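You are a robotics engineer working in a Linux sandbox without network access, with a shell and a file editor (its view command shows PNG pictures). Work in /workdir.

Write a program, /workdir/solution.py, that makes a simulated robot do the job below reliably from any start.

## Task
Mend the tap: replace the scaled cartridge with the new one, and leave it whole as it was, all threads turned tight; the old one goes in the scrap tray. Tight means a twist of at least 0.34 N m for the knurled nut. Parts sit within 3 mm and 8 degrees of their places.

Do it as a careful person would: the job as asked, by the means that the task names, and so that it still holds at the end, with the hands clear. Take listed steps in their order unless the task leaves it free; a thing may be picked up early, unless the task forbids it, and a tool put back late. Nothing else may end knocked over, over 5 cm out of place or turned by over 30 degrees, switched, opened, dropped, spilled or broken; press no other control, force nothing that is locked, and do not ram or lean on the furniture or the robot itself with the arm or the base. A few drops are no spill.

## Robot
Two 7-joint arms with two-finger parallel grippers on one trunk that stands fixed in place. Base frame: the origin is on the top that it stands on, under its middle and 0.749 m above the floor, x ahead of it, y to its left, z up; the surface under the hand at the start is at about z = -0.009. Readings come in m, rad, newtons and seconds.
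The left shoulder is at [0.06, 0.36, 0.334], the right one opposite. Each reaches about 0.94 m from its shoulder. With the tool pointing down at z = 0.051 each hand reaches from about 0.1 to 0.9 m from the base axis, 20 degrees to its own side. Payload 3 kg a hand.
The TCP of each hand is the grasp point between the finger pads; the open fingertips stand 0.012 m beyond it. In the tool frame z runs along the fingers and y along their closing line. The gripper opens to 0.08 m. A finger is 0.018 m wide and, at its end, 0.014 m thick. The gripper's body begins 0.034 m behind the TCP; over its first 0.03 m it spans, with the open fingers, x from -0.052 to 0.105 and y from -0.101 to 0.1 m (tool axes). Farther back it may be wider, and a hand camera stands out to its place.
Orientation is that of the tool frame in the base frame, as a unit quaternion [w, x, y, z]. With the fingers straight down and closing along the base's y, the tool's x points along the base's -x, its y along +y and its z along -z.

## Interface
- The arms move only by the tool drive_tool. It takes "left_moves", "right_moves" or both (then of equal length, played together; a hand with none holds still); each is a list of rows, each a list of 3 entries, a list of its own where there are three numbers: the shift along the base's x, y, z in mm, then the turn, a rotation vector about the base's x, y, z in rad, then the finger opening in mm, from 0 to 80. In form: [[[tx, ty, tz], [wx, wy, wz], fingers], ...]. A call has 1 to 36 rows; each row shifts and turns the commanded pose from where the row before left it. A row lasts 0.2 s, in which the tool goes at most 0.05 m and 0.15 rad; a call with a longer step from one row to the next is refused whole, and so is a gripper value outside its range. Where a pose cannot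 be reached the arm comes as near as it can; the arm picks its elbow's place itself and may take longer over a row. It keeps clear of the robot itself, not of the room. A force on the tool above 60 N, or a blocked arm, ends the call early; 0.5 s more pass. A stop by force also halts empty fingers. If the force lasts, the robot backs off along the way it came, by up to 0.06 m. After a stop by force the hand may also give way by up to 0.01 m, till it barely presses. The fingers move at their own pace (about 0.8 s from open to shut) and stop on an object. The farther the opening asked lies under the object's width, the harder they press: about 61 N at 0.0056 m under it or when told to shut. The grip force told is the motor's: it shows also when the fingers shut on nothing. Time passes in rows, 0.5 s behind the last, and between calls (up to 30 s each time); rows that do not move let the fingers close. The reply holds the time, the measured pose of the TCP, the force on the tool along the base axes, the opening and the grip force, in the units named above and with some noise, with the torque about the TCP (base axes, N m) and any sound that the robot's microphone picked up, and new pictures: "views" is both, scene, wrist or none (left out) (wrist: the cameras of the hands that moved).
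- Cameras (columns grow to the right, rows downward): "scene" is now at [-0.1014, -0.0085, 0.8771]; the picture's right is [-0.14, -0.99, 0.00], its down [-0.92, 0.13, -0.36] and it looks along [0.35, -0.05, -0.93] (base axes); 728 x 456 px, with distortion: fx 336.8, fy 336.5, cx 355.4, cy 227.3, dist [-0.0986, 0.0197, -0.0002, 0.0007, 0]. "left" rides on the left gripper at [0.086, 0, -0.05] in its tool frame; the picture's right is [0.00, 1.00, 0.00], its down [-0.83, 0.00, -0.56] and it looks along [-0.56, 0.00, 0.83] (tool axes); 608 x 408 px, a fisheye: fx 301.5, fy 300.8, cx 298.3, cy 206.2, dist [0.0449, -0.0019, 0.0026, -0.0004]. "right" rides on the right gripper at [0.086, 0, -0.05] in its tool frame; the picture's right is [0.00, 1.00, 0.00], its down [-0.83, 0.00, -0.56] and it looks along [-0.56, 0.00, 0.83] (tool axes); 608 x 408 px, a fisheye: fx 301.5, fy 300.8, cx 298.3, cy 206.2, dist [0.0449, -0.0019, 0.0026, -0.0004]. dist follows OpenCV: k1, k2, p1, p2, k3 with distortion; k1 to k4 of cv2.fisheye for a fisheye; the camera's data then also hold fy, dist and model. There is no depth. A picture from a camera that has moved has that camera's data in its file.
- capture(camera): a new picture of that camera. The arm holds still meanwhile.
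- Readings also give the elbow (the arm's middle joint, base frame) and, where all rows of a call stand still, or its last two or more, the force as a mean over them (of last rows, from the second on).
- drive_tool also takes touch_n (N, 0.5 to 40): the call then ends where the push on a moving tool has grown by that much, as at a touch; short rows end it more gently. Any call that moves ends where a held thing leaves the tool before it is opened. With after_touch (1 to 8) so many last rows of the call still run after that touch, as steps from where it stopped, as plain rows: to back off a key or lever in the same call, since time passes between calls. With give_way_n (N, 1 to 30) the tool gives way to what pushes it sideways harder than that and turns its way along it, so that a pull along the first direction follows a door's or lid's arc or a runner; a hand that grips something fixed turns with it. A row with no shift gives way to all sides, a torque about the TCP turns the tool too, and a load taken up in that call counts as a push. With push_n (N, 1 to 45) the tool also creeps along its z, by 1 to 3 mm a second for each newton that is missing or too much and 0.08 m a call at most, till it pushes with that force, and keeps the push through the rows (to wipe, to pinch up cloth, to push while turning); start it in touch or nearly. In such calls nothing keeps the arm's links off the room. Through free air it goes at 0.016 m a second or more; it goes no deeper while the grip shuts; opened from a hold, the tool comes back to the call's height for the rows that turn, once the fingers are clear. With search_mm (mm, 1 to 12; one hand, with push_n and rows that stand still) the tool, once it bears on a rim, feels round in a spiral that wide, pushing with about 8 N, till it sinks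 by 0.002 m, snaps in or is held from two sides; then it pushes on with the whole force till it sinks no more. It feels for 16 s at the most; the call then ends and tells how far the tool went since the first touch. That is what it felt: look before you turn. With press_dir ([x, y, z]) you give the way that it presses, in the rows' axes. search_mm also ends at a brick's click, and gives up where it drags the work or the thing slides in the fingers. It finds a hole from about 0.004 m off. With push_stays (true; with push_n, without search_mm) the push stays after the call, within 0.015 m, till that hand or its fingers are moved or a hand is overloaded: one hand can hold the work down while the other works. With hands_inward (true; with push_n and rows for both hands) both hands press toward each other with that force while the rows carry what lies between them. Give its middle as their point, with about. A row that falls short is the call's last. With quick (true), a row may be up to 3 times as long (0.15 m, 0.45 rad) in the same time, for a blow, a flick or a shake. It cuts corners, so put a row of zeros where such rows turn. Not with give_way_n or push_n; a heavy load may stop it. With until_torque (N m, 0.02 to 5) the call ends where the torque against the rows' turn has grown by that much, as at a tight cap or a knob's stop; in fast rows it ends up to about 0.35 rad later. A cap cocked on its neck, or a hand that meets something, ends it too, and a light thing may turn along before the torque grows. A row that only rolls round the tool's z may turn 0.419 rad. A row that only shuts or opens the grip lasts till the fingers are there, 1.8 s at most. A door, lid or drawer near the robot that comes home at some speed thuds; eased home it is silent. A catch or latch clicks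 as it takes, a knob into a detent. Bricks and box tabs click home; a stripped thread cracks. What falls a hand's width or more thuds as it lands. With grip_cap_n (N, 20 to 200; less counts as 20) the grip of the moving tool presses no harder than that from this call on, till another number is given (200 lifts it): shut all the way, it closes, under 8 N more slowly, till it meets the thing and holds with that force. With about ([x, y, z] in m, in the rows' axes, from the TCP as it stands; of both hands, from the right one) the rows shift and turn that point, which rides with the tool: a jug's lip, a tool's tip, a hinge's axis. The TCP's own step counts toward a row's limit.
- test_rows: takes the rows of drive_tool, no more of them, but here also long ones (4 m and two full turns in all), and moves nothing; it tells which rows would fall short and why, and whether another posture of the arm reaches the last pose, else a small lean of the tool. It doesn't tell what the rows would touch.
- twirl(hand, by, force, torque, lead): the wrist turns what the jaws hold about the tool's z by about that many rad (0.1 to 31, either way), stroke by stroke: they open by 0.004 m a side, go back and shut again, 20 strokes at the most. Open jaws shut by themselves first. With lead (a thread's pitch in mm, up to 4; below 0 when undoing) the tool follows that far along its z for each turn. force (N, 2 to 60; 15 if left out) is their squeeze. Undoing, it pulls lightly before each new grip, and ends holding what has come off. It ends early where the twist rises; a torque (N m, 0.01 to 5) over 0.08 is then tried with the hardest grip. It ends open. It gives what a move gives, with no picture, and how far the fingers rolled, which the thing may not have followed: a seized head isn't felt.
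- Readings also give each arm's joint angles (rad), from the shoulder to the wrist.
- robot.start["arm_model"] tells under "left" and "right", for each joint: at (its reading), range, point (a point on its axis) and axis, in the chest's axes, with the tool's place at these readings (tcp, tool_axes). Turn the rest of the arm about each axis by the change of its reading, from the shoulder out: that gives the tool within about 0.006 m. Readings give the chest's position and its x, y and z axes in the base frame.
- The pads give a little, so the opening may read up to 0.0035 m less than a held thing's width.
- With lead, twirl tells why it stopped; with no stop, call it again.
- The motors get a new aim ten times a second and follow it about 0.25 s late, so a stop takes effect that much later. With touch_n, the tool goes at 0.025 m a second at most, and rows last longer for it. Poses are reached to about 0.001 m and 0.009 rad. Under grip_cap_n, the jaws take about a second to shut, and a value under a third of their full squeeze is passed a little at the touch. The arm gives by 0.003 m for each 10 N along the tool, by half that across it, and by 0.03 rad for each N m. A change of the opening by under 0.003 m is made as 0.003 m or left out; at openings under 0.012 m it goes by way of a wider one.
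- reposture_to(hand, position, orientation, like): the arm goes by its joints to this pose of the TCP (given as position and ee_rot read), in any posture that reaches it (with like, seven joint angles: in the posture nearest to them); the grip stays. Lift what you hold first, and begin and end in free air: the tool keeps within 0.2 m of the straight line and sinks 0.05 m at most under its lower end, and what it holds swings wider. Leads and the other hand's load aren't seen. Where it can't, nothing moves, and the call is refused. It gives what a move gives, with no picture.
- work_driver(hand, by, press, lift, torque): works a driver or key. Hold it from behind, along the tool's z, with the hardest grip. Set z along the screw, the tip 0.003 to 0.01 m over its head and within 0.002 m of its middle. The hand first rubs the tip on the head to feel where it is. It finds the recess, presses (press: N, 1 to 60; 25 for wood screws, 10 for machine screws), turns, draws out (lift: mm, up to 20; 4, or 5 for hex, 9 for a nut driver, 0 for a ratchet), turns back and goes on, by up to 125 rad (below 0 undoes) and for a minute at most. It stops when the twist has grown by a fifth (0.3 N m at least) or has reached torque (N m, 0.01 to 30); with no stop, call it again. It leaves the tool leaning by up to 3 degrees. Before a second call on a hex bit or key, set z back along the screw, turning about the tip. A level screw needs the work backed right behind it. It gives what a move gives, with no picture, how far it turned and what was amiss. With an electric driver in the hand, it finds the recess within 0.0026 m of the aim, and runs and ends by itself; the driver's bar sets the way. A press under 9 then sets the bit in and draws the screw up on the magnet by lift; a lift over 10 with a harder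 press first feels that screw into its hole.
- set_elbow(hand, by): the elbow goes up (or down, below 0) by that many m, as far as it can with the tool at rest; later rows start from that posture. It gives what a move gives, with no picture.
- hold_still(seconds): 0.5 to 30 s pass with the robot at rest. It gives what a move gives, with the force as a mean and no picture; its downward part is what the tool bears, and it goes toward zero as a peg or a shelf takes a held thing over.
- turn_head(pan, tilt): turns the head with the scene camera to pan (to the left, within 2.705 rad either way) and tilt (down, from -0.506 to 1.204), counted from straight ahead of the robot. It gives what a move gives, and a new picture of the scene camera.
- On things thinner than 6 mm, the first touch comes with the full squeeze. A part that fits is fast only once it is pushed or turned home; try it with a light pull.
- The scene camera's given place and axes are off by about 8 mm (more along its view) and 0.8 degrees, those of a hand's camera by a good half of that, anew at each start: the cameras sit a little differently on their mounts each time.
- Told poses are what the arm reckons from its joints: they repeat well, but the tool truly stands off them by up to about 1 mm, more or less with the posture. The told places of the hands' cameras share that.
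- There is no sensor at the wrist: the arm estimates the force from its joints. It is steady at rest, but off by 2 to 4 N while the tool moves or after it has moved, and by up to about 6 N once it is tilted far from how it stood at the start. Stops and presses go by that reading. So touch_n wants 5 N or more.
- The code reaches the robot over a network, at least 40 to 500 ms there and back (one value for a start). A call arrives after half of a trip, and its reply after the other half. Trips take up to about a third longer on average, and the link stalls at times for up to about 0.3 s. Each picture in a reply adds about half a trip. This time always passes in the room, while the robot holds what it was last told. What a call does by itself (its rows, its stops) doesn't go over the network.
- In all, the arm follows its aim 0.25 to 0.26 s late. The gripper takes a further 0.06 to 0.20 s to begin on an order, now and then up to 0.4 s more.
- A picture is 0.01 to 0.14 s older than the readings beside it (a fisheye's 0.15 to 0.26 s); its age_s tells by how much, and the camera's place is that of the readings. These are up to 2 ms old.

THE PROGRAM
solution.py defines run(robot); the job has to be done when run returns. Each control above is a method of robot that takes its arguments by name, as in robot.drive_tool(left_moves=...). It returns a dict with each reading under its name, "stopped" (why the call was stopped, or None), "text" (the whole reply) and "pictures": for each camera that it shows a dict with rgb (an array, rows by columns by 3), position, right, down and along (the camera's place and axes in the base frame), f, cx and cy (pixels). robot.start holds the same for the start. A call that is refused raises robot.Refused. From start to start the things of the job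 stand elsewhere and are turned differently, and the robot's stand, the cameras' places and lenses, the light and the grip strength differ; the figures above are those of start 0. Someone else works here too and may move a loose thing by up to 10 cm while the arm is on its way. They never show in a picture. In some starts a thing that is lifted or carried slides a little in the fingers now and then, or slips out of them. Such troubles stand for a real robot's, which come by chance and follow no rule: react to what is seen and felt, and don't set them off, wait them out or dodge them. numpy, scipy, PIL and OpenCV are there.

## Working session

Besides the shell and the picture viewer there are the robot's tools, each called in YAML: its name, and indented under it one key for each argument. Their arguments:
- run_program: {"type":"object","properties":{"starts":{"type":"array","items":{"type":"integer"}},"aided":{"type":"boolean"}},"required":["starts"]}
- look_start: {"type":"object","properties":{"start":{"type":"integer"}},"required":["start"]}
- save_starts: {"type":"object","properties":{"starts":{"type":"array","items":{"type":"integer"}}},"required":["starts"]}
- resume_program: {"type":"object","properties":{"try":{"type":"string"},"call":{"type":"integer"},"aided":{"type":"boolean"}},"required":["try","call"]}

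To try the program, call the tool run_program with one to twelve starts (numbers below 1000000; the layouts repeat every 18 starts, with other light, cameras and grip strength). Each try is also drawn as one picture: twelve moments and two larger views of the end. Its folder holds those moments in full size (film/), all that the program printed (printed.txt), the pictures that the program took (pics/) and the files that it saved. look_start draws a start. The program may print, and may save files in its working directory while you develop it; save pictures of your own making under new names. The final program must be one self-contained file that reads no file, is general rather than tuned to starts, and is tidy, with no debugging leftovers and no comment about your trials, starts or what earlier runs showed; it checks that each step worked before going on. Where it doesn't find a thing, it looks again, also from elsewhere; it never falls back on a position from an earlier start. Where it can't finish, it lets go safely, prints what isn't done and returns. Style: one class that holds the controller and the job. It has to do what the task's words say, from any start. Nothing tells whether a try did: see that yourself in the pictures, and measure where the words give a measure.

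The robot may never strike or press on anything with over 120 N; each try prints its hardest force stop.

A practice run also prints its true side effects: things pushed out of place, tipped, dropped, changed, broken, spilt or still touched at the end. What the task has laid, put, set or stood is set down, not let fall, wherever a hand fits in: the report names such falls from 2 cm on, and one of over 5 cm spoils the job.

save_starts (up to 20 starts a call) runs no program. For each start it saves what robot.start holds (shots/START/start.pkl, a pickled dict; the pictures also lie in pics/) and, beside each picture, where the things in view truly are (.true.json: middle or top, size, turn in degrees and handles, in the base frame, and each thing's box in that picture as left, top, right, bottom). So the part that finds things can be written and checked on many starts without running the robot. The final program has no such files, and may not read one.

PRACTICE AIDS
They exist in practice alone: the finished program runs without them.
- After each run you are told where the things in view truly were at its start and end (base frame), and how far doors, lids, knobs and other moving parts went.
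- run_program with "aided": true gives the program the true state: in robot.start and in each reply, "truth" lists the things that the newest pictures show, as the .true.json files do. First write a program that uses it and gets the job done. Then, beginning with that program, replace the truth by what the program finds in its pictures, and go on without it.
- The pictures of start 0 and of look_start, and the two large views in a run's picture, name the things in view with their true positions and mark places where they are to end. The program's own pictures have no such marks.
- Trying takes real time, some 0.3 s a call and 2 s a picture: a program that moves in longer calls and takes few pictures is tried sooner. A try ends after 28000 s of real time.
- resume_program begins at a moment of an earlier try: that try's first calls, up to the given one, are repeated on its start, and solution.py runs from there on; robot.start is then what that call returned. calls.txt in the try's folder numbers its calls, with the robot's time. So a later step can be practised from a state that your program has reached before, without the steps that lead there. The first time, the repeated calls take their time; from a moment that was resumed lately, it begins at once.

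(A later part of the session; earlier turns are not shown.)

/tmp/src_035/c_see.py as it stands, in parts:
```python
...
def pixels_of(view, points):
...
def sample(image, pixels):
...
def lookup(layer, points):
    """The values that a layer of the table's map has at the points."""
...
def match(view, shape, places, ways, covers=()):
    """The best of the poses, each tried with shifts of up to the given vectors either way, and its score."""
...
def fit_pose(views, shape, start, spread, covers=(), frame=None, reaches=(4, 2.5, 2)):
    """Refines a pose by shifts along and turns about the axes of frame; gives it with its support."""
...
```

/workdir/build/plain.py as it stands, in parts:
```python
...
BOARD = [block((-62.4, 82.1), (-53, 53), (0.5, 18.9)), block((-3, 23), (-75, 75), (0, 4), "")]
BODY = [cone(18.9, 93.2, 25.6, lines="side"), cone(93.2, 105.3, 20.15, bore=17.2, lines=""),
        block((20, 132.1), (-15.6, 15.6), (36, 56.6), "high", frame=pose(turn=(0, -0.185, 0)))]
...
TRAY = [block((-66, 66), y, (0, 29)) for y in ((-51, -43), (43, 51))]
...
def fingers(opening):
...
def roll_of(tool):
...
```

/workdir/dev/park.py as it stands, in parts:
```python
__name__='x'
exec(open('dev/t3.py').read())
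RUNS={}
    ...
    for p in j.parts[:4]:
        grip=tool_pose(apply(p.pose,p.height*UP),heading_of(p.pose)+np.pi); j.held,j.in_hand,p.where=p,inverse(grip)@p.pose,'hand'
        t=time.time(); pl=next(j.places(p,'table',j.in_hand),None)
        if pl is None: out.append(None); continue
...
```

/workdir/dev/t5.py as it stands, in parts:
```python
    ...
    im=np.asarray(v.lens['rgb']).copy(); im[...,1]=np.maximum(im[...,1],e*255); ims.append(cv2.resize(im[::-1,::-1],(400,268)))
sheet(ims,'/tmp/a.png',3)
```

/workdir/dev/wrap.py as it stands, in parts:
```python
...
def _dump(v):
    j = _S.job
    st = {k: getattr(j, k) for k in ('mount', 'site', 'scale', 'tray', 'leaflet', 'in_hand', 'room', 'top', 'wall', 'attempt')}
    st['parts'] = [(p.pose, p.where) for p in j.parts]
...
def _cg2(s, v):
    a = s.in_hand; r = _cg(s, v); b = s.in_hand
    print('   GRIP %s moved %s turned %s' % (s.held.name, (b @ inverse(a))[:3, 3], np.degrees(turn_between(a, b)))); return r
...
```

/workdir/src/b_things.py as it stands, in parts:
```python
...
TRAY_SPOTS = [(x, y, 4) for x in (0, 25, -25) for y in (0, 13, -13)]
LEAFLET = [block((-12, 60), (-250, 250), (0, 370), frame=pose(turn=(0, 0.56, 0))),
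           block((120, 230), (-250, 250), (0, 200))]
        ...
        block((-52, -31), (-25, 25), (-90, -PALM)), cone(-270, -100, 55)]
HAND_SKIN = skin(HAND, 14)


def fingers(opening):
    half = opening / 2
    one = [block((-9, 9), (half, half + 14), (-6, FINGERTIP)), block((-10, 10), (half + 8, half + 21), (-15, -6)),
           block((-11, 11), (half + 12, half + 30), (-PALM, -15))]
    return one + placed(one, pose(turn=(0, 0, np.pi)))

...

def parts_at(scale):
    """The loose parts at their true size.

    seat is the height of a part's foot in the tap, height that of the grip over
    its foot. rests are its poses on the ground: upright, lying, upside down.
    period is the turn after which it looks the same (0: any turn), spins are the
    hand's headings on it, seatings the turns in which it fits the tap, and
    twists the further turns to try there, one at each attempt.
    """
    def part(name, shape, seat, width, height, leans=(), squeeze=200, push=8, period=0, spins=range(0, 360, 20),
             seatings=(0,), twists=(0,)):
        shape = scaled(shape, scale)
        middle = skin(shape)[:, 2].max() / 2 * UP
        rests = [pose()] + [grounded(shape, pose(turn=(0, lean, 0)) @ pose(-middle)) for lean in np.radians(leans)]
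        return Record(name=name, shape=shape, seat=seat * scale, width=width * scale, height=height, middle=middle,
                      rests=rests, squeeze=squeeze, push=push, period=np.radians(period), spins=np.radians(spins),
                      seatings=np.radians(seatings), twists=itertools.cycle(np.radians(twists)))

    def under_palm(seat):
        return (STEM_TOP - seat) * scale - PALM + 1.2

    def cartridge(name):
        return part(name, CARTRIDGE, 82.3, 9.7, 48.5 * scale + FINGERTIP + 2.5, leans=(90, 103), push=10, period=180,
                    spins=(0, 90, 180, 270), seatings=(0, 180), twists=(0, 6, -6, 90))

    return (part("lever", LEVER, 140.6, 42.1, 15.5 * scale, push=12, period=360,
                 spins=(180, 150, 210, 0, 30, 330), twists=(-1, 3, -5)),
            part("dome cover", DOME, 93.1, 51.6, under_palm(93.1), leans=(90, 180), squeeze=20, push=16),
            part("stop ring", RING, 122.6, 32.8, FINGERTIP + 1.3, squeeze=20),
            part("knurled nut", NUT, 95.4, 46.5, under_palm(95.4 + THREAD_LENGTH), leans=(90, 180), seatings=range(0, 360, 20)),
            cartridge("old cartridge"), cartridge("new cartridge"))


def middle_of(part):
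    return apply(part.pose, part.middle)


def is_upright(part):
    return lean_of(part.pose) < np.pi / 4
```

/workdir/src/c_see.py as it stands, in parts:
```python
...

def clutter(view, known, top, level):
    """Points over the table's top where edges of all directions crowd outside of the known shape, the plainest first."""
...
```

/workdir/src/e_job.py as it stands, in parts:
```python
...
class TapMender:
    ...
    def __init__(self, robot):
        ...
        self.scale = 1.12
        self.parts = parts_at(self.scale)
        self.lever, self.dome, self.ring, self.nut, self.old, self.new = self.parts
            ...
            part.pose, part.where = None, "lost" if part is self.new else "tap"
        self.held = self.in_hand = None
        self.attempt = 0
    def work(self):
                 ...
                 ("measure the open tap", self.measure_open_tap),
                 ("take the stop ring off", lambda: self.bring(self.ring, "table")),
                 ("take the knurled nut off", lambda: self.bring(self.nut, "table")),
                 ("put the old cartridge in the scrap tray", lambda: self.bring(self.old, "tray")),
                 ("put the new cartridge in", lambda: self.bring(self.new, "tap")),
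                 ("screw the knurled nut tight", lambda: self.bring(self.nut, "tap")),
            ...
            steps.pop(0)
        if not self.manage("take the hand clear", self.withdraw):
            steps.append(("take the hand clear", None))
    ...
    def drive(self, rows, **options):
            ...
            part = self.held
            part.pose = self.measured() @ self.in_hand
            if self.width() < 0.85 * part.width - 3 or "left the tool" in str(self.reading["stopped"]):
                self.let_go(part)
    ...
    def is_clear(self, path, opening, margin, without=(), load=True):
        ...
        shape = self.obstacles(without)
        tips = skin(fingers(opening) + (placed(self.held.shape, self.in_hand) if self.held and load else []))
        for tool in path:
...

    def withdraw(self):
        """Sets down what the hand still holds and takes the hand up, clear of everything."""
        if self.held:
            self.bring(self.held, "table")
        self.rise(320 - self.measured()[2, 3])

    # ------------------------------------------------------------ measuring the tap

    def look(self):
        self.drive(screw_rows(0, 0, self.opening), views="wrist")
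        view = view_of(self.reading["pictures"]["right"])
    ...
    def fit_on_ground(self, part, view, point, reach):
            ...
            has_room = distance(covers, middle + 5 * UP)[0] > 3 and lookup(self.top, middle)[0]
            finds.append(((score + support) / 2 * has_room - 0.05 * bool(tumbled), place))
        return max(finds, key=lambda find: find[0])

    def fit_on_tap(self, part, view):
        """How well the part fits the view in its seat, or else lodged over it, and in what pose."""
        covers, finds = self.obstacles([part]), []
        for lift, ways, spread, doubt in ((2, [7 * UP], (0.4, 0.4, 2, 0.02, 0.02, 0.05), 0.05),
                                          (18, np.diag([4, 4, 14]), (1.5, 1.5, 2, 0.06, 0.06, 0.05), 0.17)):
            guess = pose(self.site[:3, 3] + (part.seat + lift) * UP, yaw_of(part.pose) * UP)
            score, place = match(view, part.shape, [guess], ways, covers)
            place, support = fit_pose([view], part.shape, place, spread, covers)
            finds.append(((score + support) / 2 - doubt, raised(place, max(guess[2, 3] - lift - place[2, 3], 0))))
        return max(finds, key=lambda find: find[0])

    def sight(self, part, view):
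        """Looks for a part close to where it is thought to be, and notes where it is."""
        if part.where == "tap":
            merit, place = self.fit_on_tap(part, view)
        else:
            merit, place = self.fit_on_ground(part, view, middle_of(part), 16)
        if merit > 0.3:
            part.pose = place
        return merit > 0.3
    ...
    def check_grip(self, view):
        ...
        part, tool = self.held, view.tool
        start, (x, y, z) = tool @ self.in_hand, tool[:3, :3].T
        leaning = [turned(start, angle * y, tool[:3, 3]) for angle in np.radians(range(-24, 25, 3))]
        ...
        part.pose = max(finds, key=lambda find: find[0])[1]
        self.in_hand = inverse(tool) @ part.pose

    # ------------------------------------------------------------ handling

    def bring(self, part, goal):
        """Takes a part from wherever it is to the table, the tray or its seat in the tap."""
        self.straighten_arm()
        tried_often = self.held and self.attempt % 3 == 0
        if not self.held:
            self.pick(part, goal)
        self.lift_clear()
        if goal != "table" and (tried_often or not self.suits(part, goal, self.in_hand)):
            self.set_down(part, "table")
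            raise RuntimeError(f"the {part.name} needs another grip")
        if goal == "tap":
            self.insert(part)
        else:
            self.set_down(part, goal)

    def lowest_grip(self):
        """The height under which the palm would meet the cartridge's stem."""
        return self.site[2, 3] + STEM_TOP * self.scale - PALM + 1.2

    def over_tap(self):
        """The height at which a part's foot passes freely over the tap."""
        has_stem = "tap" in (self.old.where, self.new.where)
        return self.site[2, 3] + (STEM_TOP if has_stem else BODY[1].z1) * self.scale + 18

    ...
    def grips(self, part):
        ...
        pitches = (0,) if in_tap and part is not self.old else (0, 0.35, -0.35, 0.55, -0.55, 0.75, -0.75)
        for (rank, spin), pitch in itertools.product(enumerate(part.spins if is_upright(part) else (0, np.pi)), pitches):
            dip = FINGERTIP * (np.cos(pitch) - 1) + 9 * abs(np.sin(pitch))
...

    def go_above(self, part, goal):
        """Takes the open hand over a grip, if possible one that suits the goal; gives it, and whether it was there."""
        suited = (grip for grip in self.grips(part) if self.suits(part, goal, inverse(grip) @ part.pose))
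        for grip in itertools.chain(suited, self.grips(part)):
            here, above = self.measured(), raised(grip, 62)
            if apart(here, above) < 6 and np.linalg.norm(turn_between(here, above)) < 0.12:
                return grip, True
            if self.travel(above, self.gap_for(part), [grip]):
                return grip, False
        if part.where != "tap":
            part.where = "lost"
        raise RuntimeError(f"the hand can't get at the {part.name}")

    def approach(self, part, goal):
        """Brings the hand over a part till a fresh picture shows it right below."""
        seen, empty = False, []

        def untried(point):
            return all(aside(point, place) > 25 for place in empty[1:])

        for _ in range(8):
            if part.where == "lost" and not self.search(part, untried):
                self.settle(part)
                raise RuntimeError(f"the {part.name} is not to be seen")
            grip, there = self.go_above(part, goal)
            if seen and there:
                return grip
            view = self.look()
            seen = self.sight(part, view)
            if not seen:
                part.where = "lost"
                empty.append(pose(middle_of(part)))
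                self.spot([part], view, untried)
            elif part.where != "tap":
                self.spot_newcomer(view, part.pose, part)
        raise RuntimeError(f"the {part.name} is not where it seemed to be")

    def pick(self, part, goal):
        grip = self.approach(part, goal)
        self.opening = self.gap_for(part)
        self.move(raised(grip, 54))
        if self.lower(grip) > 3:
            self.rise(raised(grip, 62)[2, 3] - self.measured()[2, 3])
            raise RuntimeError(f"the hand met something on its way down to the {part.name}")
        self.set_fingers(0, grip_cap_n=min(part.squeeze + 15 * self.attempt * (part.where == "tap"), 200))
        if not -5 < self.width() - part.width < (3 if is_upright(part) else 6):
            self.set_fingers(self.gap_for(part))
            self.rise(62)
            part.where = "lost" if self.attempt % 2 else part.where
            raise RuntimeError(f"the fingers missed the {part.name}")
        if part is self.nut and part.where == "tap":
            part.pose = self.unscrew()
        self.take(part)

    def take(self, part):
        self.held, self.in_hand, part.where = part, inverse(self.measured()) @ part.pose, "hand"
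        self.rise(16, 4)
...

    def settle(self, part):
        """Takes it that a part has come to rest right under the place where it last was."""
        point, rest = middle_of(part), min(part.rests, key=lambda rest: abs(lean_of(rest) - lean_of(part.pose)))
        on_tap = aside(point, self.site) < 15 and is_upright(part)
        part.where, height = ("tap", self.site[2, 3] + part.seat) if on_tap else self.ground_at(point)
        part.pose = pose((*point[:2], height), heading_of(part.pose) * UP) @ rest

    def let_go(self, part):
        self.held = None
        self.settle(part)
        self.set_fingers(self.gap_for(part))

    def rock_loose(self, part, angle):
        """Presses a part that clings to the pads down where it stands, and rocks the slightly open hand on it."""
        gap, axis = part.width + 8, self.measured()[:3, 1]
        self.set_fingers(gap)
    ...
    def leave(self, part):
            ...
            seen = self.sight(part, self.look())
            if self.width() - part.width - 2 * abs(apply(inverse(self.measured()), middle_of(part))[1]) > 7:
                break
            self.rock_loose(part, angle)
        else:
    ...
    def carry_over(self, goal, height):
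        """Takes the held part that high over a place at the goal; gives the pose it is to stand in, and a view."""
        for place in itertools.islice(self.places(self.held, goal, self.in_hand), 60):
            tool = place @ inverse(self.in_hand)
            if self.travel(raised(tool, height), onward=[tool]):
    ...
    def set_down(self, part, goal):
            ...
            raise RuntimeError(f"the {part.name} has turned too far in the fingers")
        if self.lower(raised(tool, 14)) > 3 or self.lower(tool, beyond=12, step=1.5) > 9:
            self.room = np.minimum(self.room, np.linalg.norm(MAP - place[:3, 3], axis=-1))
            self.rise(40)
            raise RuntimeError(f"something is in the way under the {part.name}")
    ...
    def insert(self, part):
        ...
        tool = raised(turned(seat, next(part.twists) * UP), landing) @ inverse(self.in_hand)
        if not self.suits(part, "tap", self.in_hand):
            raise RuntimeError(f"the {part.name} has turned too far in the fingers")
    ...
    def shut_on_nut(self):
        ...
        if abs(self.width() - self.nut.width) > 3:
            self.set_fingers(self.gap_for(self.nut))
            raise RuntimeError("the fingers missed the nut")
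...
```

```bash
cd /workdir && cat > /tmp/e.py <<'EOF'
exec(open('dev/ed.py').read())
E='src/e_job.py'; B='src/b_things.py'; A='src/a_geom.py'; C='src/c_see.py'
sub(B,'(0, 370), frame','(0, 350), frame')
swap(B,'parts_at','''
def parts_at(scale):
    """The loose parts at their true size.

    seat is the height of a part's foot in the tap. holds are the height and the
    width at which it is gripped: the first when it stands, the others when it
    has tumbled. warmth is the range of its colour, rests are its poses on the
    ground. period is the turn after which it looks the same (0: any turn), spins
    are the hand's headings on it, seatings the turns in which it fits the tap,
    and twists the further turns to try there, one at each attempt.
    """
    def part(name, shape, seat, height, width, waists, warmth, leans=(), squeeze=200, push=8, period=0,
             spins=range(0, 360, 20), seatings=(0,), twists=(0,)):
        shape = scaled(shape, scale)
        middle = skin(shape)[:, 2].max() / 2 * UP
        rests = [pose()] + [grounded(shape, pose(turn=(0, lean, 0)) @ pose(-middle)) for lean in np.radians(leans)]
        return Record(name=name, shape=shape, seat=seat * scale, width=width * scale, middle=middle, warmth=warmth,
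                      holds=[(height, width * scale), *np.multiply(waists, scale)], rests=rests, squeeze=squeeze,
                      push=push, period=np.radians(period), spins=np.radians(spins), seatings=np.radians(seatings),
                      twists=itertools.cycle(np.radians(twists)))

    def under_palm(seat):
        return (STEM_TOP - seat) * scale - PALM + 1.2

    def cartridge(name, warmth):
        return part(name, CARTRIDGE, 82.3, 48.5 * scale + FINGERTIP + 2.5, 9.7, [(31, 33.1), (60, 9.7)], warmth,
                    leans=(90, 79, 103), push=10, period=180, spins=(0, 90, 180, 270), seatings=(0, 180),
                    twists=(0, 6, -6, 90))

    return (part("lever", LEVER, 140.6, 15.5 * scale, 42.1, [(11, 42.1)], (-0.25, 0.25), push=12, period=360,
                 spins=(180, 150, 210, 0, 30, 330), twists=(-1, 3, -5)),
            part("dome cover", DOME, 93.1, under_palm(93.1), 51.6, [(18, 51.6)], (-0.25, 0.25), leans=(90, 180),
                 squeeze=20, push=16),
            part("stop ring", RING, 122.6, FINGERTIP + 1.3, 32.8, [(4.5, 32.8)], (0.35, 2), squeeze=20),
            part("knurled nut", NUT, 95.4, under_palm(95.4 + THREAD_LENGTH), 46.5, [(13.5, 46.5)], (0.25, 2),
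                 leans=(90, 180), seatings=range(0, 360, 20)),
            cartridge("old cartridge", (0.12, 0.7)), cartridge("new cartridge", (-2, -0.05)))
''')
swap(B,'is_upright','''
def is_upright(part):
    return lean_of(part.pose) < 0.15


def facing_of(part):
    """The direction in which a part leans, or else its turn about the vertical."""
    x, y, _ = part.pose[:3, 2]
    return np.arctan2(y, x) if np.hypot(x, y) > 0.15 else heading_of(part.pose)


def gap_for(width):
    return min(width + 24, 80)
''')
sub(C,'''def clutter(''','''def off_colour(view, part, place):
    """How far the picture's colour at a pose of the part lies outside of the part's own range."""
    pixels = pixels_of(view, apply(place, skin(part.shape[:2]) * [0.85, 0.85, 1]))
    tones = sample(view.tones, pixels)[sample(view.usable, pixels) > 0.9]
    warmth = np.median(tones[:, 1] - tones[:, 2]) if len(tones) else 0
    return abs(warmth - np.clip(warmth, *part.warmth))


def clutter(''')
sub(E,'self.held = self.in_hand = None','self.held = self.grip = None')
sub(E,'''            part.pose = self.measured() @ self.in_hand
            if self.width() < 0.85 * part.width - 3''','''            part.pose = self.measured() @ self.grip.in_hand
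            if self.width() < 0.85 * self.grip.width - 3''')
sub(E,'placed(self.held.shape, self.in_hand)','placed(self.held.shape, self.grip.in_hand)')
sub(E,'finds.append(((score + support) / 2 * has_room - 0.05 * bool(tumbled), place))','finds.append(((score + support) / 2 * has_room - off_colour(view, part, place) - 0.05 * bool(tumbled), place))')
swap(E,'fit_on_tap','''
    def fit_on_tap(self, part, view):
        """How well the part fits the view in its seat, or else lodged over it, and in what pose."""
        seat, covers = pose(self.site[:3, 3] + part.seat * UP, heading_of(part.pose) * UP), self.obstacles([part])
        lodged = raised(seat, 18)
        cases, finds = [([seat], [7 * UP], (0.4, 0.4, 2, 0.02, 0.02, 0.05), 0.05),
                        ([lodged], np.diag([4, 4, 14]), (1.5, 1.5, 2, 0.06, 0.06, 0.05), 0.17)], []
        if self.attempt:
            tilted = [turned(lodged, turn, apply(lodged, part.middle * 0.45))
                      for lean in (0.15, 0.3, 0.5, 0.7, 0.9, 1.1) for turn in circle(lean, 0, int(35 * lean))[0]]
            cases.append((tilted, np.diag([8, 8, 12]), (2, 2, 2, 0.1, 0.1, 0.1), 0.2))
        for places, ways, spread, doubt in cases:
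            _, place = match(view, part.shape, places, ways, covers)
            place, support = fit_pose([view], part.shape, place, spread, covers)
            score, _ = match(view, part.shape, [place], [UP], covers)
            place = raised(place, max(seat[2, 3] - place[2, 3], 0))
            finds.append(((score + support) / 2 - off_colour(view, part, place) - doubt, place))
        return max(finds, key=lambda find: find[0])
''')
sub(E,'start, (x, y, z) = tool @ self.in_hand,','start, (x, y, z) = tool @ self.grip.in_hand,')
sub(E,'        self.in_hand = inverse(tool) @ part.pose\n','        self.grip.in_hand = inverse(tool) @ part.pose\n')
swap(E,'bring','''
    def bring(self, part, goal):
        """Takes a part from wherever it is to the table, the tray or its seat in the tap."""
        self.straighten_arm()
        tried_often = self.held and self.attempt % 3 == 0
        if not self.held:
            self.grip = self.approach(part, goal)
            if self.grip:
                self.pick(part)
            elif part.where == goal == "tray":
                return
            else:
                self.pull_free(part)
                raise RuntimeError(f"the hand could not get at the {part.name}")
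        self.lift_clear()
        if goal != "table" and (tried_often or not self.suits(part, goal, self.grip)):
            self.set_down(part, "table")
            raise RuntimeError(f"the {part.name} needs another grip")
        if goal == "tap":
            self.insert(part)
        else:
            self.set_down(part, goal)
''')
swap(E,'gap_for','')
swap(E,'grips','''
    def tools_at(self, part, height):
        """Poses of the tool that have the part between the fingers at that height over its foot, the best first."""
        point, in_tap, options = apply(part.pose, height * UP), part.where == "tap" and is_upright(part), []
        if in_tap and aside(point, self.site) < 1.5:
            point[:2] = self.site[:2, 3]
        point[2] = max(point[2], self.lowest_grip() if in_tap else self.ground_at(point)[1] + FINGERTIP + 1.3)
        spins = part.spins if abs(part.pose[2, 2]) > np.cos(0.15) else (0, np.pi)
        pitches = (0,) if in_tap and part is not self.old else PITCHES
        for (rank, spin), pitch in itertools.product(enumerate(spins), pitches):
            tool = tool_pose(point + dip_of(pitch) * UP, facing_of(part) + spin, pitch)
            lift = max(self.site[2, 3] + 5.5 - apply(tool, HAND_SKIN)[:, 2].min(), 0)
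            if within_reach(tool) and lift <= (0 if is_upright(part) else 5):
                slant = np.pi - lean_of(inverse(tool) @ part.pose)
                change = np.linalg.norm(turn_between(self.measured(), tool))
                cost = 8 * slant + self.awkwardness(tool) + 0.5 * change + rank * (part is self.lever)
                options.append((cost, raised(tool, lift)))
        return [tool for _, tool in sorted(options, key=lambda option: option[0])]

    def grips(self, part):
        """Grips that would hold the part where it is and have room to get there, the best first."""
        stack = [other for other in self.parts if other.where == "tap"] if part.where == "tap" else [part]
        holds = part.holds[:1] if lean_of(part.pose) < 0.9 else part.holds[1:]
        for (play, margin), (height, width) in itertools.product(((24, 4), (11, 1)), holds):
            opening = min(width + play, 80)
            for tool in self.tools_at(part, height):
                if self.is_clear(line(tool, raised(tool, 62), 15), opening, margin, stack):
                    yield Record(tool=tool, in_hand=inverse(tool) @ part.pose, width=width, opening=opening,
                                 square=is_upright(part))
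''')
swap(E,'go_above','''
    def go_above(self, part, goal):
        """Takes the open hand over a grip, if possible one that suits the goal; gives it, and whether it had to move."""
        suited = (grip for grip in self.grips(part) if self.suits(part, goal, grip))
        for grip in itertools.chain(suited, self.grips(part)):
            here, above = self.measured(), raised(grip.tool, 62)
            if apart(here, above) < 6 and np.linalg.norm(turn_between(here, above)) < 0.12:
                return grip, False
            if self.travel(above, grip.opening, [grip.tool]):
                return grip, True
        return None, False
''')
swap(E,'approach','''
    def approach(self, part, goal):
        """Brings the hand over a part till a fresh picture shows it right below; gives the grip, if there is one."""
        seen, empty = False, []

        def untried(point):
            return all(aside(point, place) > 25 for place in empty[1:])

        for _ in range(8):
            if part.where == "lost" and not (seen := self.search(part, untried)):
                self.settle(part)
                raise RuntimeError(f"the {part.name} is not to be seen")
            grip, moved = self.go_above(part, goal)
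            if seen and not moved:
                return grip
            view = self.look() if grip else next(self.lookouts(part.pose), None)
            seen = view and self.sight(part, view)
            if not seen:
                part.where = "lost"
                empty.append(pose(middle_of(part)))
                seen = view and self.spot([part], view, untried, 0.45)
            elif part.where != "tap":
                self.spot_newcomer(view, part.pose, part)
        raise RuntimeError(f"the {part.name} is not where it seemed to be")

    def pull_free(self, part):
        """Presses on a part with the shut fingers and drags it to where there is more room."""
        others, points = self.obstacles([part]), apply(part.pose, skin(part.shape, 4))
        crest = np.array([*apply(part.pose, part.middle * 0.6)[:2], points[:, 2].max() + FINGERTIP])
        least = min(distance(others, points).min(), 0) - 1
        shifts = [shift for length in (40, 80, 120) for shift in circle(length, 0, 24)[0]
                  if lookup(self.top, np.array([crest + shift]))[0]
                  and distance(others, np.linspace(points, points + shift, 10)).min() > least]
        shifts.sort(key=lambda shift: np.linalg.norm(shift) / 4 - min(distance(others, crest + shift), 85))
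        for shift, pitch, roll in itertools.product(shifts[:12], PITCHES, sorted(np.arange(-2.4, 2.5, 0.3), key=abs)):
            tool = tool_pose(crest + dip_of(pitch) * UP, easy_heading(crest) + roll, pitch)
            way = [raised(tool, 40), tool, shifted(tool, shift), shifted(tool, shift + 40 * UP)]
            if self.is_clear(path_through(way), 0, 2, [part]) and self.travel(way[0], 0, way[1:]):
                self.lower(tool, beyond=6, step=2)
                start = self.measured()
                self.move(shifted(start, shift), 5, push_n=8, press_dir=[0, 0, -1])
                part.pose = shifted(part.pose, self.measured()[:3, 3] - start[:3, 3])
                self.settle(part)
                self.rise(40)
                return
        part.where = "lost"
''')
swap(E,'pick','''
    def pick(self, part):
        grip = self.grip
        self.opening = grip.opening
        self.move(raised(grip.tool, 54))
        if self.lower(grip.tool) > (3 if grip.square else 6):
            self.rise(raised(grip.tool, 62)[2, 3] - self.measured()[2, 3])
            raise RuntimeError(f"the hand met something on its way down to the {part.name}")
        self.set_fingers(0, grip_cap_n=min(part.squeeze + 15 * self.attempt * (part.where == "tap"), 200))
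        if not -5 < self.width() - grip.width < (3 if grip.square else 8):
            self.set_fingers(grip.opening)
            self.rise(62)
            part.where = "lost" if self.attempt % 2 else part.where
            raise RuntimeError(f"the fingers missed the {part.name}")
        if part is self.nut and part.where == "tap" and grip.tool[2, 3] < self.lowest_grip() + 6:
            part.pose = self.unscrew()
        self.take(part)
''')
sub(E,'self.held, self.in_hand, part.where = part,','self.held, self.grip.in_hand, part.where = part,')
swap(E,'settle','''
    def settle(self, part):
        """Takes it that a part has come to rest right under the place where it last was."""
        point, rest = middle_of(part), min(part.rests, key=lambda rest: abs(lean_of(rest) - lean_of(part.pose)))
        if aside(point, self.site) < 30:
            part.where, height, rest = "tap", self.site[2, 3] + part.seat, pose()
        else:
            part.where, height = self.ground_at(point)
        part.pose = pose((*point[:2], height), (facing_of(part) if lean_of(rest) else heading_of(part.pose)) * UP) @ rest
''')
sub(E,'''        self.settle(part)
        self.set_fingers(self.gap_for(part))''','''        self.settle(part)
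        self.set_fingers(gap_for(self.grip.width))''')
sub(E,'def rock_loose(self, part, angle):','def rock_loose(self, angle):')
sub(E,'self.rock_loose(part, angle)','self.rock_loose(angle)')
sub(E,'gap, axis = part.width + 8,','gap, axis = self.grip.width + 8,')
sub(E,'if self.width() - part.width - 2 * abs(','if self.width() - self.grip.width - 2 * abs(')
swap(E,'stances','''
    def stances(self, part, grip):
        """The poses near the origin in which the part can be put on the ground from this grip, upright ones first."""
        poses = (grounded(part.shape, tool_pose((0, 0, 0), 0, step / 20) @ grip.in_hand) for step in range(-21, 22))
        poses = [each for each in poses if apply(each @ inverse(grip.in_hand), HAND_SKIN)[:, 2].min() > 5.5]
        for rest in part.rests[:2]:
            misses = [abs(lean_of(each) - lean_of(rest)) for each in poses]
            if min(misses, default=1) < 0.36:
                yield poses[np.argmin(misses)]
''')
swap(E,'places','''
    def places(self, part, goal, grip):
        """Poses at the goal in which the hand could leave the part from this grip, the best first."""
        to_tool = inverse(grip.in_hand)

        def handiest(places):
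            return sorted(places, key=lambda place: self.awkwardness(place @ to_tool))

        if goal == "tap":
            seats = (self.site @ pose(part.seat * UP, yaw * UP) for yaw in part.seatings)
            options = handiest(seat for seat in seats
                               if grip.square and to_tool[2, 2] < -0.97 and abs(roll_of(seat @ to_tool) + 0.3) < 2.2)
        else:
            spots = list(itertools.islice(self.free_spots(), 25)) if goal == "table" else apply(self.tray, TRAY_SPOTS)
            options = (place for stance in self.stances(part, grip) for spot in spots
                       for place in handiest(pose(spot, yaw * UP) @ stance for yaw in np.radians(range(0, 360, 20))))
        for place in options:
            tool = place @ to_tool
            margin, without = (4, self.parts) if goal == "tap" else (10, [part])
            if within_reach(tool) and within_reach(raised(tool, 62)) and self.is_clear(
                    line(tool, raised(tool, 62), 20), gap_for(grip.width), margin, without, goal != "tap"):
                yield place
''')
swap(E,'suits','''
    def suits(self, part, goal, grip):
        return next(self.places(part, goal, grip), None) is not None
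''')
sub(E,'self.places(self.held, goal, self.in_hand)','self.places(self.held, goal, self.grip)')
sub(E,'self.suits(part, "tap", self.in_hand)','self.suits(part, "tap", self.grip)')
sub(E,'inverse(self.in_hand)','inverse(self.grip.in_hand)',3)
sub(E,'self.gap_for(self.nut)','gap_for(self.nut.width)',2)
sub(E,'''        if self.lower(raised(tool, 14)) > 3 or self.lower(tool, beyond=12, step=1.5) > 9:
''','''        self.lower(raised(tool, 14))
        if self.lower(tool, beyond=12, step=1.5) > min(9 + 4 * self.attempt, 19):
''')
swap(E,'withdraw','''
    def withdraw(self):
        """Sets down what the hand still holds, at worst right where it is, and takes the hand up."""
        if self.held and self.attempt < 6:
            self.bring(self.held, "table")
        elif self.held:
            self.lower(raised(self.measured(), self.site[2, 3] - self.measured()[2, 3]))
            self.let_go(self.held)
        self.rise(320 - self.measured()[2, 3])
''')
sub(B,'''HAND_SKIN = skin(HAND, 14)
''','''HAND_SKIN = skin(HAND, 14)
PITCHES = (0, 0.35, -0.35, 0.55, -0.55, 0.75, -0.75)


def dip_of(pitch):
    """How much deeper the fingers' corners reach when the tool is pitched."""
    return FINGERTIP * (np.cos(pitch) - 1) + 9 * abs(np.sin(pitch))
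''')
W='dev/wrap.py'
sub(W,"'in_hand', 'room'","'grip', 'room'"); sub(W,'s.in_hand','s.grip.in_hand',2)
sub('dev/park.py','p.height*UP','p.holds[0][0]*UP'); sub('dev/park.py',"j.held,j.in_hand,p.where=p,inverse(grip)@p.pose,'hand'","j.held,j.in_hand,p.where=p,inverse(grip)@p.pose,'hand'; j.grip=Record(in_hand=j.in_hand,width=p.width)"); sub('dev/park.py',"'table',j.in_hand","'table',j.grip")
EOF
python3 /tmp/e.py && ./mk && cat > dev/t10.py <<'EOF'
__name__='x'
exec(open('dev/t3.py').read())
class Done(Exception): pass
def case(run,n,name,where=None):
    j,v=job_of(f'runs/{run}/v{n:03d}.pkl'); p=j.parts[ORDER.index(name)]; j.attempt=1; j.measured=lambda: v.tool; t=v.truth[NAMES.get(name,name)]; c=np.array(t['centre'])*1000
    t0=time.time()
    if where=='tap': p.where='tap'; m,T=j.fit_on_tap(p,v)
    else: m,T=j.fit_on_ground(p,v,c,20); p.where=j.ground_at(c)[0]
    p.pose=T; print(run,n,name,p.where,'merit %.2f'%m,'err',middle_of(p)-c,'lean %.0f/%d'%(np.degrees(lean_of(T)),t['tilt']),'%.1fs'%(time.time()-t0))
    G=list(j.grips(p)); print('    grips',[(round(g.width),round(g.opening),round(np.degrees(roll_of(g.tool))),round(180-np.degrees(lean_of(g.tool))),round(180-np.degrees(lean_of(g.in_hand))),[round(np.degrees(lean_of(s))) for s in j.stances(p,g)]) for g in G[:6]],len(G))
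    if not G:
        def travel(a,o,on): print('    drag',P6(on[0]),on[1][:3,3]-on[0][:3,3],all(map(within_reach,[a,*on]))); raise Done
        j.travel=travel; t0=time.time()
        try: j.pull_free(p); print('    no drag')
        except Done: pass
        print('    %.1fs'%(time.time()-t0))
O,N='old cartridge','new cartridge'
for a in [('036_start0',31,O),('036_start1',37,O),('036_start2',30,O,'tap'),('036_start3',45,N),('036_start5',36,O,'tap'),('036_start6',45,N),('036_start6',60,'stop ring'),('036_start7',36,O),('036_start8',31,O),('036_start10',30,O,'tap'),('036_start11',43,N),('035_start23',38,N)]:
    try: case(*a)
    except KeyError as e: print(a,'no truth')
EOF
python3 dev/t10.py
```

```text
1510 build/plain.py
036_start0 31 old cartridge table merit 0.47 err [-0.35  0.11 -1.49] lean 90/90 2.8s
    grips [] 0
    drag [252.26 -65.29  37.28 178.75 159.95] [  5.22 -39.66   0.  ] True
    4.2s
036_start1 37 old cartridge table merit 0.56 err [ 0.75  0.16 -0.2 ] lean 90/90 2.7s
    grips [] 0
    drag [ 275.99 -156.69   36.21  -91.73  180.  ] [ 63.47 -48.7    0.  ] True
    1.5s
036_start2 30 old cartridge tap merit 0.31 err [-1.83 -4.12  9.66] lean 18/16 2.7s
    grips [(11, 35, 41, 20, 2, [1]), (11, 35, 46, 32, 14, [1, 74]), (11, 35, 32, 0, 18, [1]), (11, 35, -139, 20, 2, [1]), (11, 35, 51, 43, 25, [1, 79]), (11, 35, -134, 32, 14, [1])] 22
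036_start3 45 new cartridge table merit 0.53 err [-0.51 -0.04 -0.31] lean 90/90 3.0s
    grips [] 0
    no drag
    10.1s
036_start5 36 old cartridge tap merit 0.25 err [-0.85 -0.73  2.01] lean 64/63 2.7s
    grips [(35, 59, -3, 43, 21, [1, 73]), (35, 59, 0, 32, 33, [1, 81]), (35, 59, 4, 20, 44, [13, 90]), (35, 59, 11, 0, 64, [90]), (35, 59, 18, 20, 84, [90]), (35, 59, 21, 32, 96, [90])] 26
036_start6 45 new cartridge tray merit 0.38 err [ 0.78 -1.28 -0.03] lean 90/90 4.0s
    grips [] 0
    no drag
    6.5s
036_start6 60 stop ring table merit 0.75 err [ 1.53  0.05 -0.69] lean 0/0 0.1s
    grips [] 0
    no drag
    11.1s
036_start7 36 old cartridge tray merit 0.51 err [-0.92 -1.19 -0.96] lean 79/79 2.3s
    grips [] 0
    drag [ 161.21 -147.59   46.43  -70.48  180.  ] [ 5.22 39.66  0.  ] False
    1.4s
036_start8 31 old cartridge table merit 0.41 err [-0.1  -0.25 -0.69] lean 90/90 2.6s
    grips [] 0
    no drag
    10.5s
036_start10 30 old cartridge tap merit 0.36 err [-0.37 -0.58  3.46] lean 60/63 2.4s
    grips [(35, 59, -31, 43, 17, [1, 71]), (35, 59, -29, 32, 28, [1, 80]), (35, 59, 149, 43, 17, [1]), (35, 59, -28, 20, 40, [8, 85]), (35, 59, 151, 32, 28, [1]), (35, 59, 152, 20, 40, [1])] 42
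036_start11 43 new cartridge table merit 0.47 err [-1.73  0.09 -0.34] lean 90/90 2.4s
    grips [] 0
    drag [ 321.08   95.15   44.73 -160.78  159.95] [ 24.35 -31.73   0.  ] True
    1.6s
035_start23 38 new cartridge table merit 0.31 err [ 0.98  0.99 -1.77] lean 103/103 1.9s
    grips [(35, 59, -104, 20, 83, [89]), (35, 59, 70, 0, 103, [89]), (35, 59, -110, 0, 103, [89]), (35, 46, 76, 20, 83, [89]), (35, 46, -104, 20, 83, [89]), (35, 46, 70, 0, 103, [89])] 7
```

```bash
cd /workdir && cat > dev/t11.py <<'EOF'
__name__='x'
exec(open('dev/t3.py').read())
def why(j,p,tool,opening):
    th={'board':placed(scaled(BOARD,j.scale),j.site),'body':placed(scaled(BODY[:2],j.scale),j.site),'spout':placed(scaled(BODY[2:],j.scale),j.site),'tray':placed(TRAY,j.tray),'leaf':placed(LEAFLET,j.leaflet),'col':ROBOT[:3],'bases':ROBOT[3:]}
    th.update({q.name:placed(q.shape,q.pose) for q in j.parts if q is not p})
    out=[]
    for n,P in (('fing',skin(fingers(opening))),('hand',skin(HAND[:1],14)),('cam',skin(HAND[1:3],14)),('wrist',skin(HAND[3:],14))):
        for k,s in th.items():
            d=min(distance(s,apply(raised(tool,h),P)).min() for h in (0,30,62))
            if d<1: out.append(f'{n}-{k} {d:.0f}')
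    for k,s in th.items():
        if k not in('col','bases') and distance(s,forearm_of(tool)).min()<70: out.append('fore-'+k+' %.0f'%(distance(s,forearm_of(tool)).min()-70))
    return out
ims=[]
def case(run,n,name):
    j,v=job_of(f'runs/{run}/v{n:03d}.pkl'); p=j.parts[ORDER.index(name)]; j.attempt=1; j.measured=lambda: v.tool; t=v.truth[NAMES.get(name,name)]; c=np.array(t['centre'])*1000
    m,T=j.fit_on_ground(p,v,c,20); p.where=j.ground_at(c)[0]; p.pose=T; print(run,m,off_colour(v,p,T),match(v,p.shape,[T],[UP],j.obstacles([p]))[0])
    ims.append(draw(v,[(apply(T,visible_edges(v,p.shape,T,j.obstacles([p]))[0]),(0,255,0))],0.85))
    for h,w in (p.holds[1:] if 'cart' in name else p.holds[:1]):
        R=[(round(w),round(np.degrees(roll_of(tool))),round(180-np.degrees(lean_of(tool))),why(j,p,tool,w+11)) for tool in j.tools_at(p,h)]
        for r in sorted(R,key=lambda r:-min([int(x.split()[-1]) for x in r[3]],default=0))[:2]: print('   ',r)
O,N='old cartridge','new cartridge'
if 1:
  for a in [('036_start0',31,O),('036_start1',37,O),('036_start6',60,'stop ring'),('036_start8',31,O),('036_start11',43,N),('035_start23',38,N)]: case(*a)
  sheet(ims,'/tmp/a.png',3)
EOF
python3 dev/t11.py
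```

```text
036_start0 0.46684371225717186 0.0 0.34769705
    (33, -87, 20, ['fing-board -8', 'cam-spout -4', 'cam-leaf -6'])
    (33, -96, 0, ['fing-board -8', 'hand-body -0', 'cam-spout -10'])
    (10, -100, 20, ['fing-leaf -2', 'hand-body 1', 'cam-spout -8'])
    (10, 76, 32, ['fing-leaf -2', 'hand-body -11', 'hand-spout -2', 'cam-spout -8', 'cam-leaf -2'])
036_start1 0.5567787244205055 0.0 0.44805592
    (33, 16, 0, ['fing-tray -3'])
    (33, -7, 43, ['fing-tray -4', 'hand-tray -4', 'hand-dome cover -1', 'wrist-spout -4'])
    (10, 1, 20, ['fing-tray -4', 'hand-dome cover 1'])
    (10, 12, 0, ['fing-tray -4'])
036_start6 0.7455519301122118 0.0 0.79718584
    (33, -91, 0, ['cam-leaf -6'])
    (33, 38, 32, ['fing-leaf -7', 'hand-leaf -8', 'cam-lever 1', 'fore-new cartridge -8'])
036_start8 0.4139079678138392 0.0 0.37157446
    (35, -2, 20, ['hand-body -25', 'hand-col -19', 'cam-spout -4'])
    (35, -9, 0, ['hand-body -11', 'hand-col -30'])
    (10, -6, 20, ['hand-body -7', 'hand-col -33', 'cam-board -4'])
    (10, -22, 43, ['fing-new cartridge 1', 'hand-col -38', 'hand-new cartridge -13', 'cam-new cartridge -11'])
036_start11 0.4684925698417141 0.0 0.43061787
    (33, 140, 32, ['fing-board -3', 'hand-body -19', 'hand-spout -8'])
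    (33, -40, 20, ['fing-board -3', 'hand-body -19', 'hand-spout -8'])
    (10, 140, 32, ['fing-board -6', 'hand-body -13', 'hand-spout -10', 'cam-spout -4'])
    (10, 140, 43, ['fing-board -6', 'hand-body -4', 'hand-spout -10', 'cam-spout -3', 'wrist-spout -1', 'fore-old cartridge -16'])
035_start23 0.30553299422296437 0.19854678 0.49850768
    (35, -101, 32, ['cam-lever -0'])
    (35, 76, 20, [])
    (10, 72, 0, ['fing-lever -9'])
    (10, -108, 0, ['fing-lever -9'])
```

View /tmp/a.png

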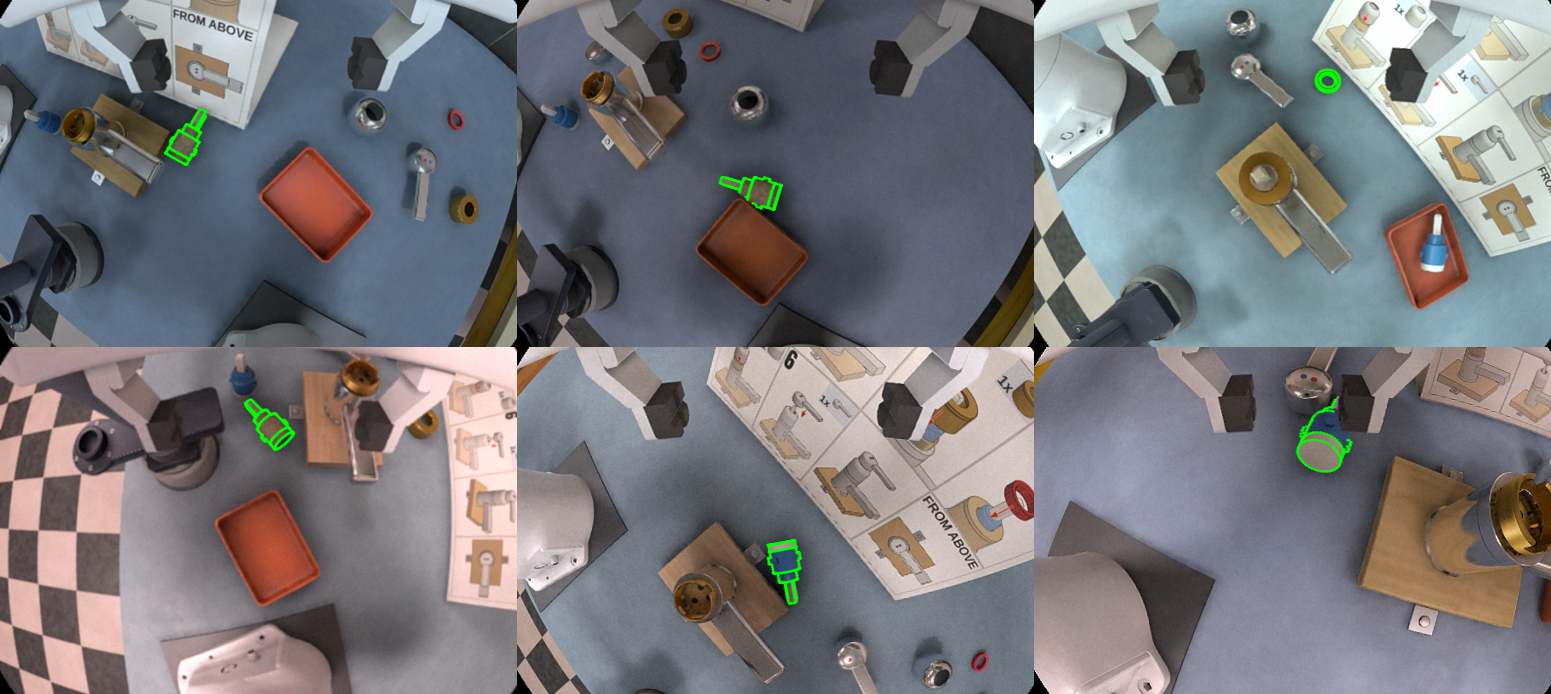

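```bash
cd /workdir && cat > /tmp/e.py <<'EOF'
exec(open('dev/ed.py').read())
E='src/e_job.py'; B='src/b_things.py'; A='src/a_geom.py'; C='src/c_see.py'
sub(B,'block((-12, 60)','block((-7, 60)')
sub(B,'PITCHES = (0, 0.35,','PITCHES = (0, 0.2, -0.2, 0.35,')
sub(B,'spins=range(0, 360, 20)','spins=range(0, 360, 10)')
sub(C,'''    warmth = np.median(tones[:, 1] - tones[:, 2]) if len(tones) else 0
    return abs(warmth - np.clip(warmth, *part.warmth))
''','''    cool, warm = np.percentile(tones[:, 1] - tones[:, 2], (25, 75)) if len(tones) else (0, 0)
    return max(cool - part.warmth[1], part.warmth[0] - warm, 0)
''')
sub(E,'''        for shift, pitch, roll in itertools.product(shifts[:12], PITCHES, sorted(np.arange(-2.4, 2.5, 0.3), key=abs)):
            tool = tool_pose(crest + dip_of(pitch) * UP, easy_heading(crest) + roll, pitch)
''','''        tools = (tool_pose(crest + dip_of(pitch) * UP, easy_heading(crest) + roll, pitch)
                 for pitch in PITCHES for roll in sorted(np.arange(-2.6, 2.7, 0.2), key=abs))
        tools = [tool for tool in tools if within_reach(tool) and self.is_clear([tool, raised(tool, 40)], 0, 2, [part])]
        for shift, tool in itertools.product(shifts, tools[:20]):
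''')
sub(E,'(0.4, 0.4, 2, 0.02, 0.02, 0.05), 0.05)','(0.4, 0.4, 2, 0.02, 0.02, 0.05), 0)'); sub(E,'0.05), 0.17)','0.05), 0.12)'); sub(E,'0.1, 0.1, 0.1), 0.2))','0.1, 0.1, 0.1), 0.14))')
EOF
python3 /tmp/e.py && ./mk && python3 dev/t10.py | cut -c1-200 &
cd /workdir; sleep 2; cat > dev/t12.py <<'EOF'
__name__='x'
exec(open('dev/t3.py').read())
import builtins
L=[]
def max(*a,**k):
    if k and isinstance(a[0],list): L[:]=a[0]
    return builtins.max(*a,**k)
R={}
for run in ['035_start19','035_start20','035_start24','035_start26','035_start32','033_start10','033_start15']:
    for f in files(run):
        w=who(f); d=pickle.load(open(f,'rb'))
        if not d['part'] or d['tool'] is None or w[-1] not in ('approach','leave'): continue
        j,v=job_of(f); p=j.parts[ORDER.index(d['part'])]
        if p.where!='tap': continue
        j.attempt=1; j.fit_on_tap(p,v); R.setdefault((p.name,'true'),[]).append([x[0] for x in L])
        i=ORDER.index(p.name); q=j.parts[3 if i==5 else i-1]
        if i and w[-1]=='approach': j.fit_on_tap(q,v); R.setdefault((q.name,'absent'),[]).append([x[0] for x in L])
for k in sorted(R):
    a=np.array(R[k]); print(k,len(a),'seat',np.percentile(a[:,0],[0,50,100]),'lodged',np.percentile(a[:,1],[50,100]),'tilted',np.percentile(a[:,2],[50,100]),'lead',np.percentile(a[:,0]-a[:,1:].max(1),[0,10,50]))
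EOF
python3 dev/t12.py; wait
```

```text
1512 build/plain.py
036_start0 31 old cartridge table merit 0.46 err [-0.36  0.12 -1.5 ] lean 90/90 2.4s
    grips [] 0
    drag [252.25 -65.28  36.47 178.75 168.54] [  5.22 -39.66   0.  ] True
    4.2s
036_start1 37 old cartridge table merit 0.56 err [ 0.75  0.16 -0.2 ] lean 90/90 3.7s
    grips [] 0
    drag [ 275.99 -156.69   36.21  -91.73  180.  ] [ 63.47 -48.7    0.  ] True
    4.7s
036_start2 30 old cartridge tap merit 0.37 err [-1.83 -4.12  9.66] lean 18/16 5.1s
    grips [(11, 35, 41, 20, 2, [1]), (11, 35, 37, 11, 7, [1]), (11, 35, 46, 32, 14, [1, 74]), (11, 35, 32, 0, 18, [1]), (11, 35, -139, 20, 2, [1]), (11, 35, 51, 43, 25, [1, 79])] 30
036_start3 45 new cartridge table merit 0.53 err [-0.51 -0.04 -0.31] lean 90/90 3.7s
    grips [] 0
    no drag
    3.1s
036_start5 36 old cartridge tap merit 0.31 err [-0.85 -0.73  2.01] lean 64/63 4.9s
    grips [(35, 59, -3, 43, 21, [1, 73]), (35, 59, 0, 32, 33, [1, 81]), (35, 59, 4, 20, 44, [13, 90]), (35, 59, 7, 11, 53, [18, 90]), (35, 59, 11, 0, 64, [90]), (35, 59, 15, 11, 76, [90])] 34
036_start6 45 new cartridge tray merit 0.38 err [ 0.78 -1.28 -0.03] lean 90/90 4.9s
    grips [] 0
    no drag
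    3.1s
036_start6 60 stop ring table merit 0.75 err [ 1.53  0.05 -0.69] lean 0/0 0.1s
    grips [] 0
    drag [ 387.53  129.05   18.13 -170.48  180.  ] [-24.35  31.73   0.  ] True
    2.2s
036_start7 36 old cartridge tray merit 0.51 err [-0.92 -1.19 -0.96] lean 79/79 2.9s
    grips [] 0
    drag [ 161.21 -147.59   47.98  -70.48  168.54] [ 5.22 39.66  0.  ] False
    2.9s
036_start8 31 old cartridge table merit 0.41 err [-0.1  -0.25 -0.69] lean 90/90 3.8s
    grips [] 0
    no drag
    5.4s
036_start10 30 old cartridge tap merit 0.42 err [-0.37 -0.58  3.46] lean 60/63 5.0s
    grips [(35, 59, -31, 43, 17, [1, 71]), (35, 59, -29, 32, 28, [1, 80]), (35, 59, 149, 43, 17, [1]), (35, 59, -28, 20, 40, [8, 85]), (35, 59, 151, 32, 28, [1]), (35, 59, -27, 11, 48, [17, 91])] 54
036_start11 43 new cartridge table merit 0.47 err [-1.73  0.09 -0.34] lean 90/90 3.8s
    grips [] 0
    drag [321.08  95.15  42.37 -29.   180.  ] [ 24.35 -31.73   0.  ] True
    3.8s
035_start23 38 new cartridge table merit 0.50 err [ 0.98  0.99 -1.77] lean 103/103 3.0s
    grips [(35, 59, -104, 20, 83, [89]), (35, 59, 73, 11, 92, [89]), (35, 59, -107, 11, 92, [89]), (35, 59, 70, 0, 103, [89]), (35, 59, -110, 0, 103, [89]), (35, 46, 76, 20, 83, [89])] 11
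('dome cover', 'absent') 10 seat [0.31 0.4  0.45] lodged [0.19 0.31] tilted [0.39 0.41] lead [-0.08 -0.07  0.02]
('dome cover', 'true') 21 seat [0.49 0.62 0.7 ] lodged [0.42 0.59] tilted [0.21 0.37] lead [0.1  0.11 0.12]
('knurled nut', 'absent') 7 seat [0.18 0.2  0.31] lodged [0.22 0.31] tilted [0.27 0.31] lead [-0.1  -0.09 -0.06]
('knurled nut', 'true') 21 seat [0.62 0.73 0.78] lodged [0.59 0.65] tilted [0.4  0.51] lead [0.1  0.11 0.12]
('lever', 'absent') 7 seat [0.08 0.11 0.18] lodged [0.01 0.07] tilted [0.15 0.24] lead [-0.09 -0.08 -0.01]
('lever', 'true') 21 seat [0.32 0.54 0.65] lodged [0.45 0.54] tilted [0.36 0.46] lead [0.05 0.06 0.1 ]
('new cartridge', 'true') 14 seat [0.48 0.53 0.58] lodged [0.38 0.47] tilted [0.2  0.44] lead [0.1  0.1  0.15]
('old cartridge', 'true') 7 seat [0.42 0.51 0.57] lodged [0.38 0.42] tilted [0.19 0.36] lead [0.11 0.12 0.13]
('stop ring', 'absent') 7 seat [0.2  0.29 0.32] lodged [0.15 0.22] tilted [0.27 0.29] lead [-0.07 -0.06  0.03]
('stop ring', 'true') 24 seat [0.46 0.66 0.71] lodged [0.55 0.61] tilted [0.43 0.58] lead [0.07 0.1  0.12]
```

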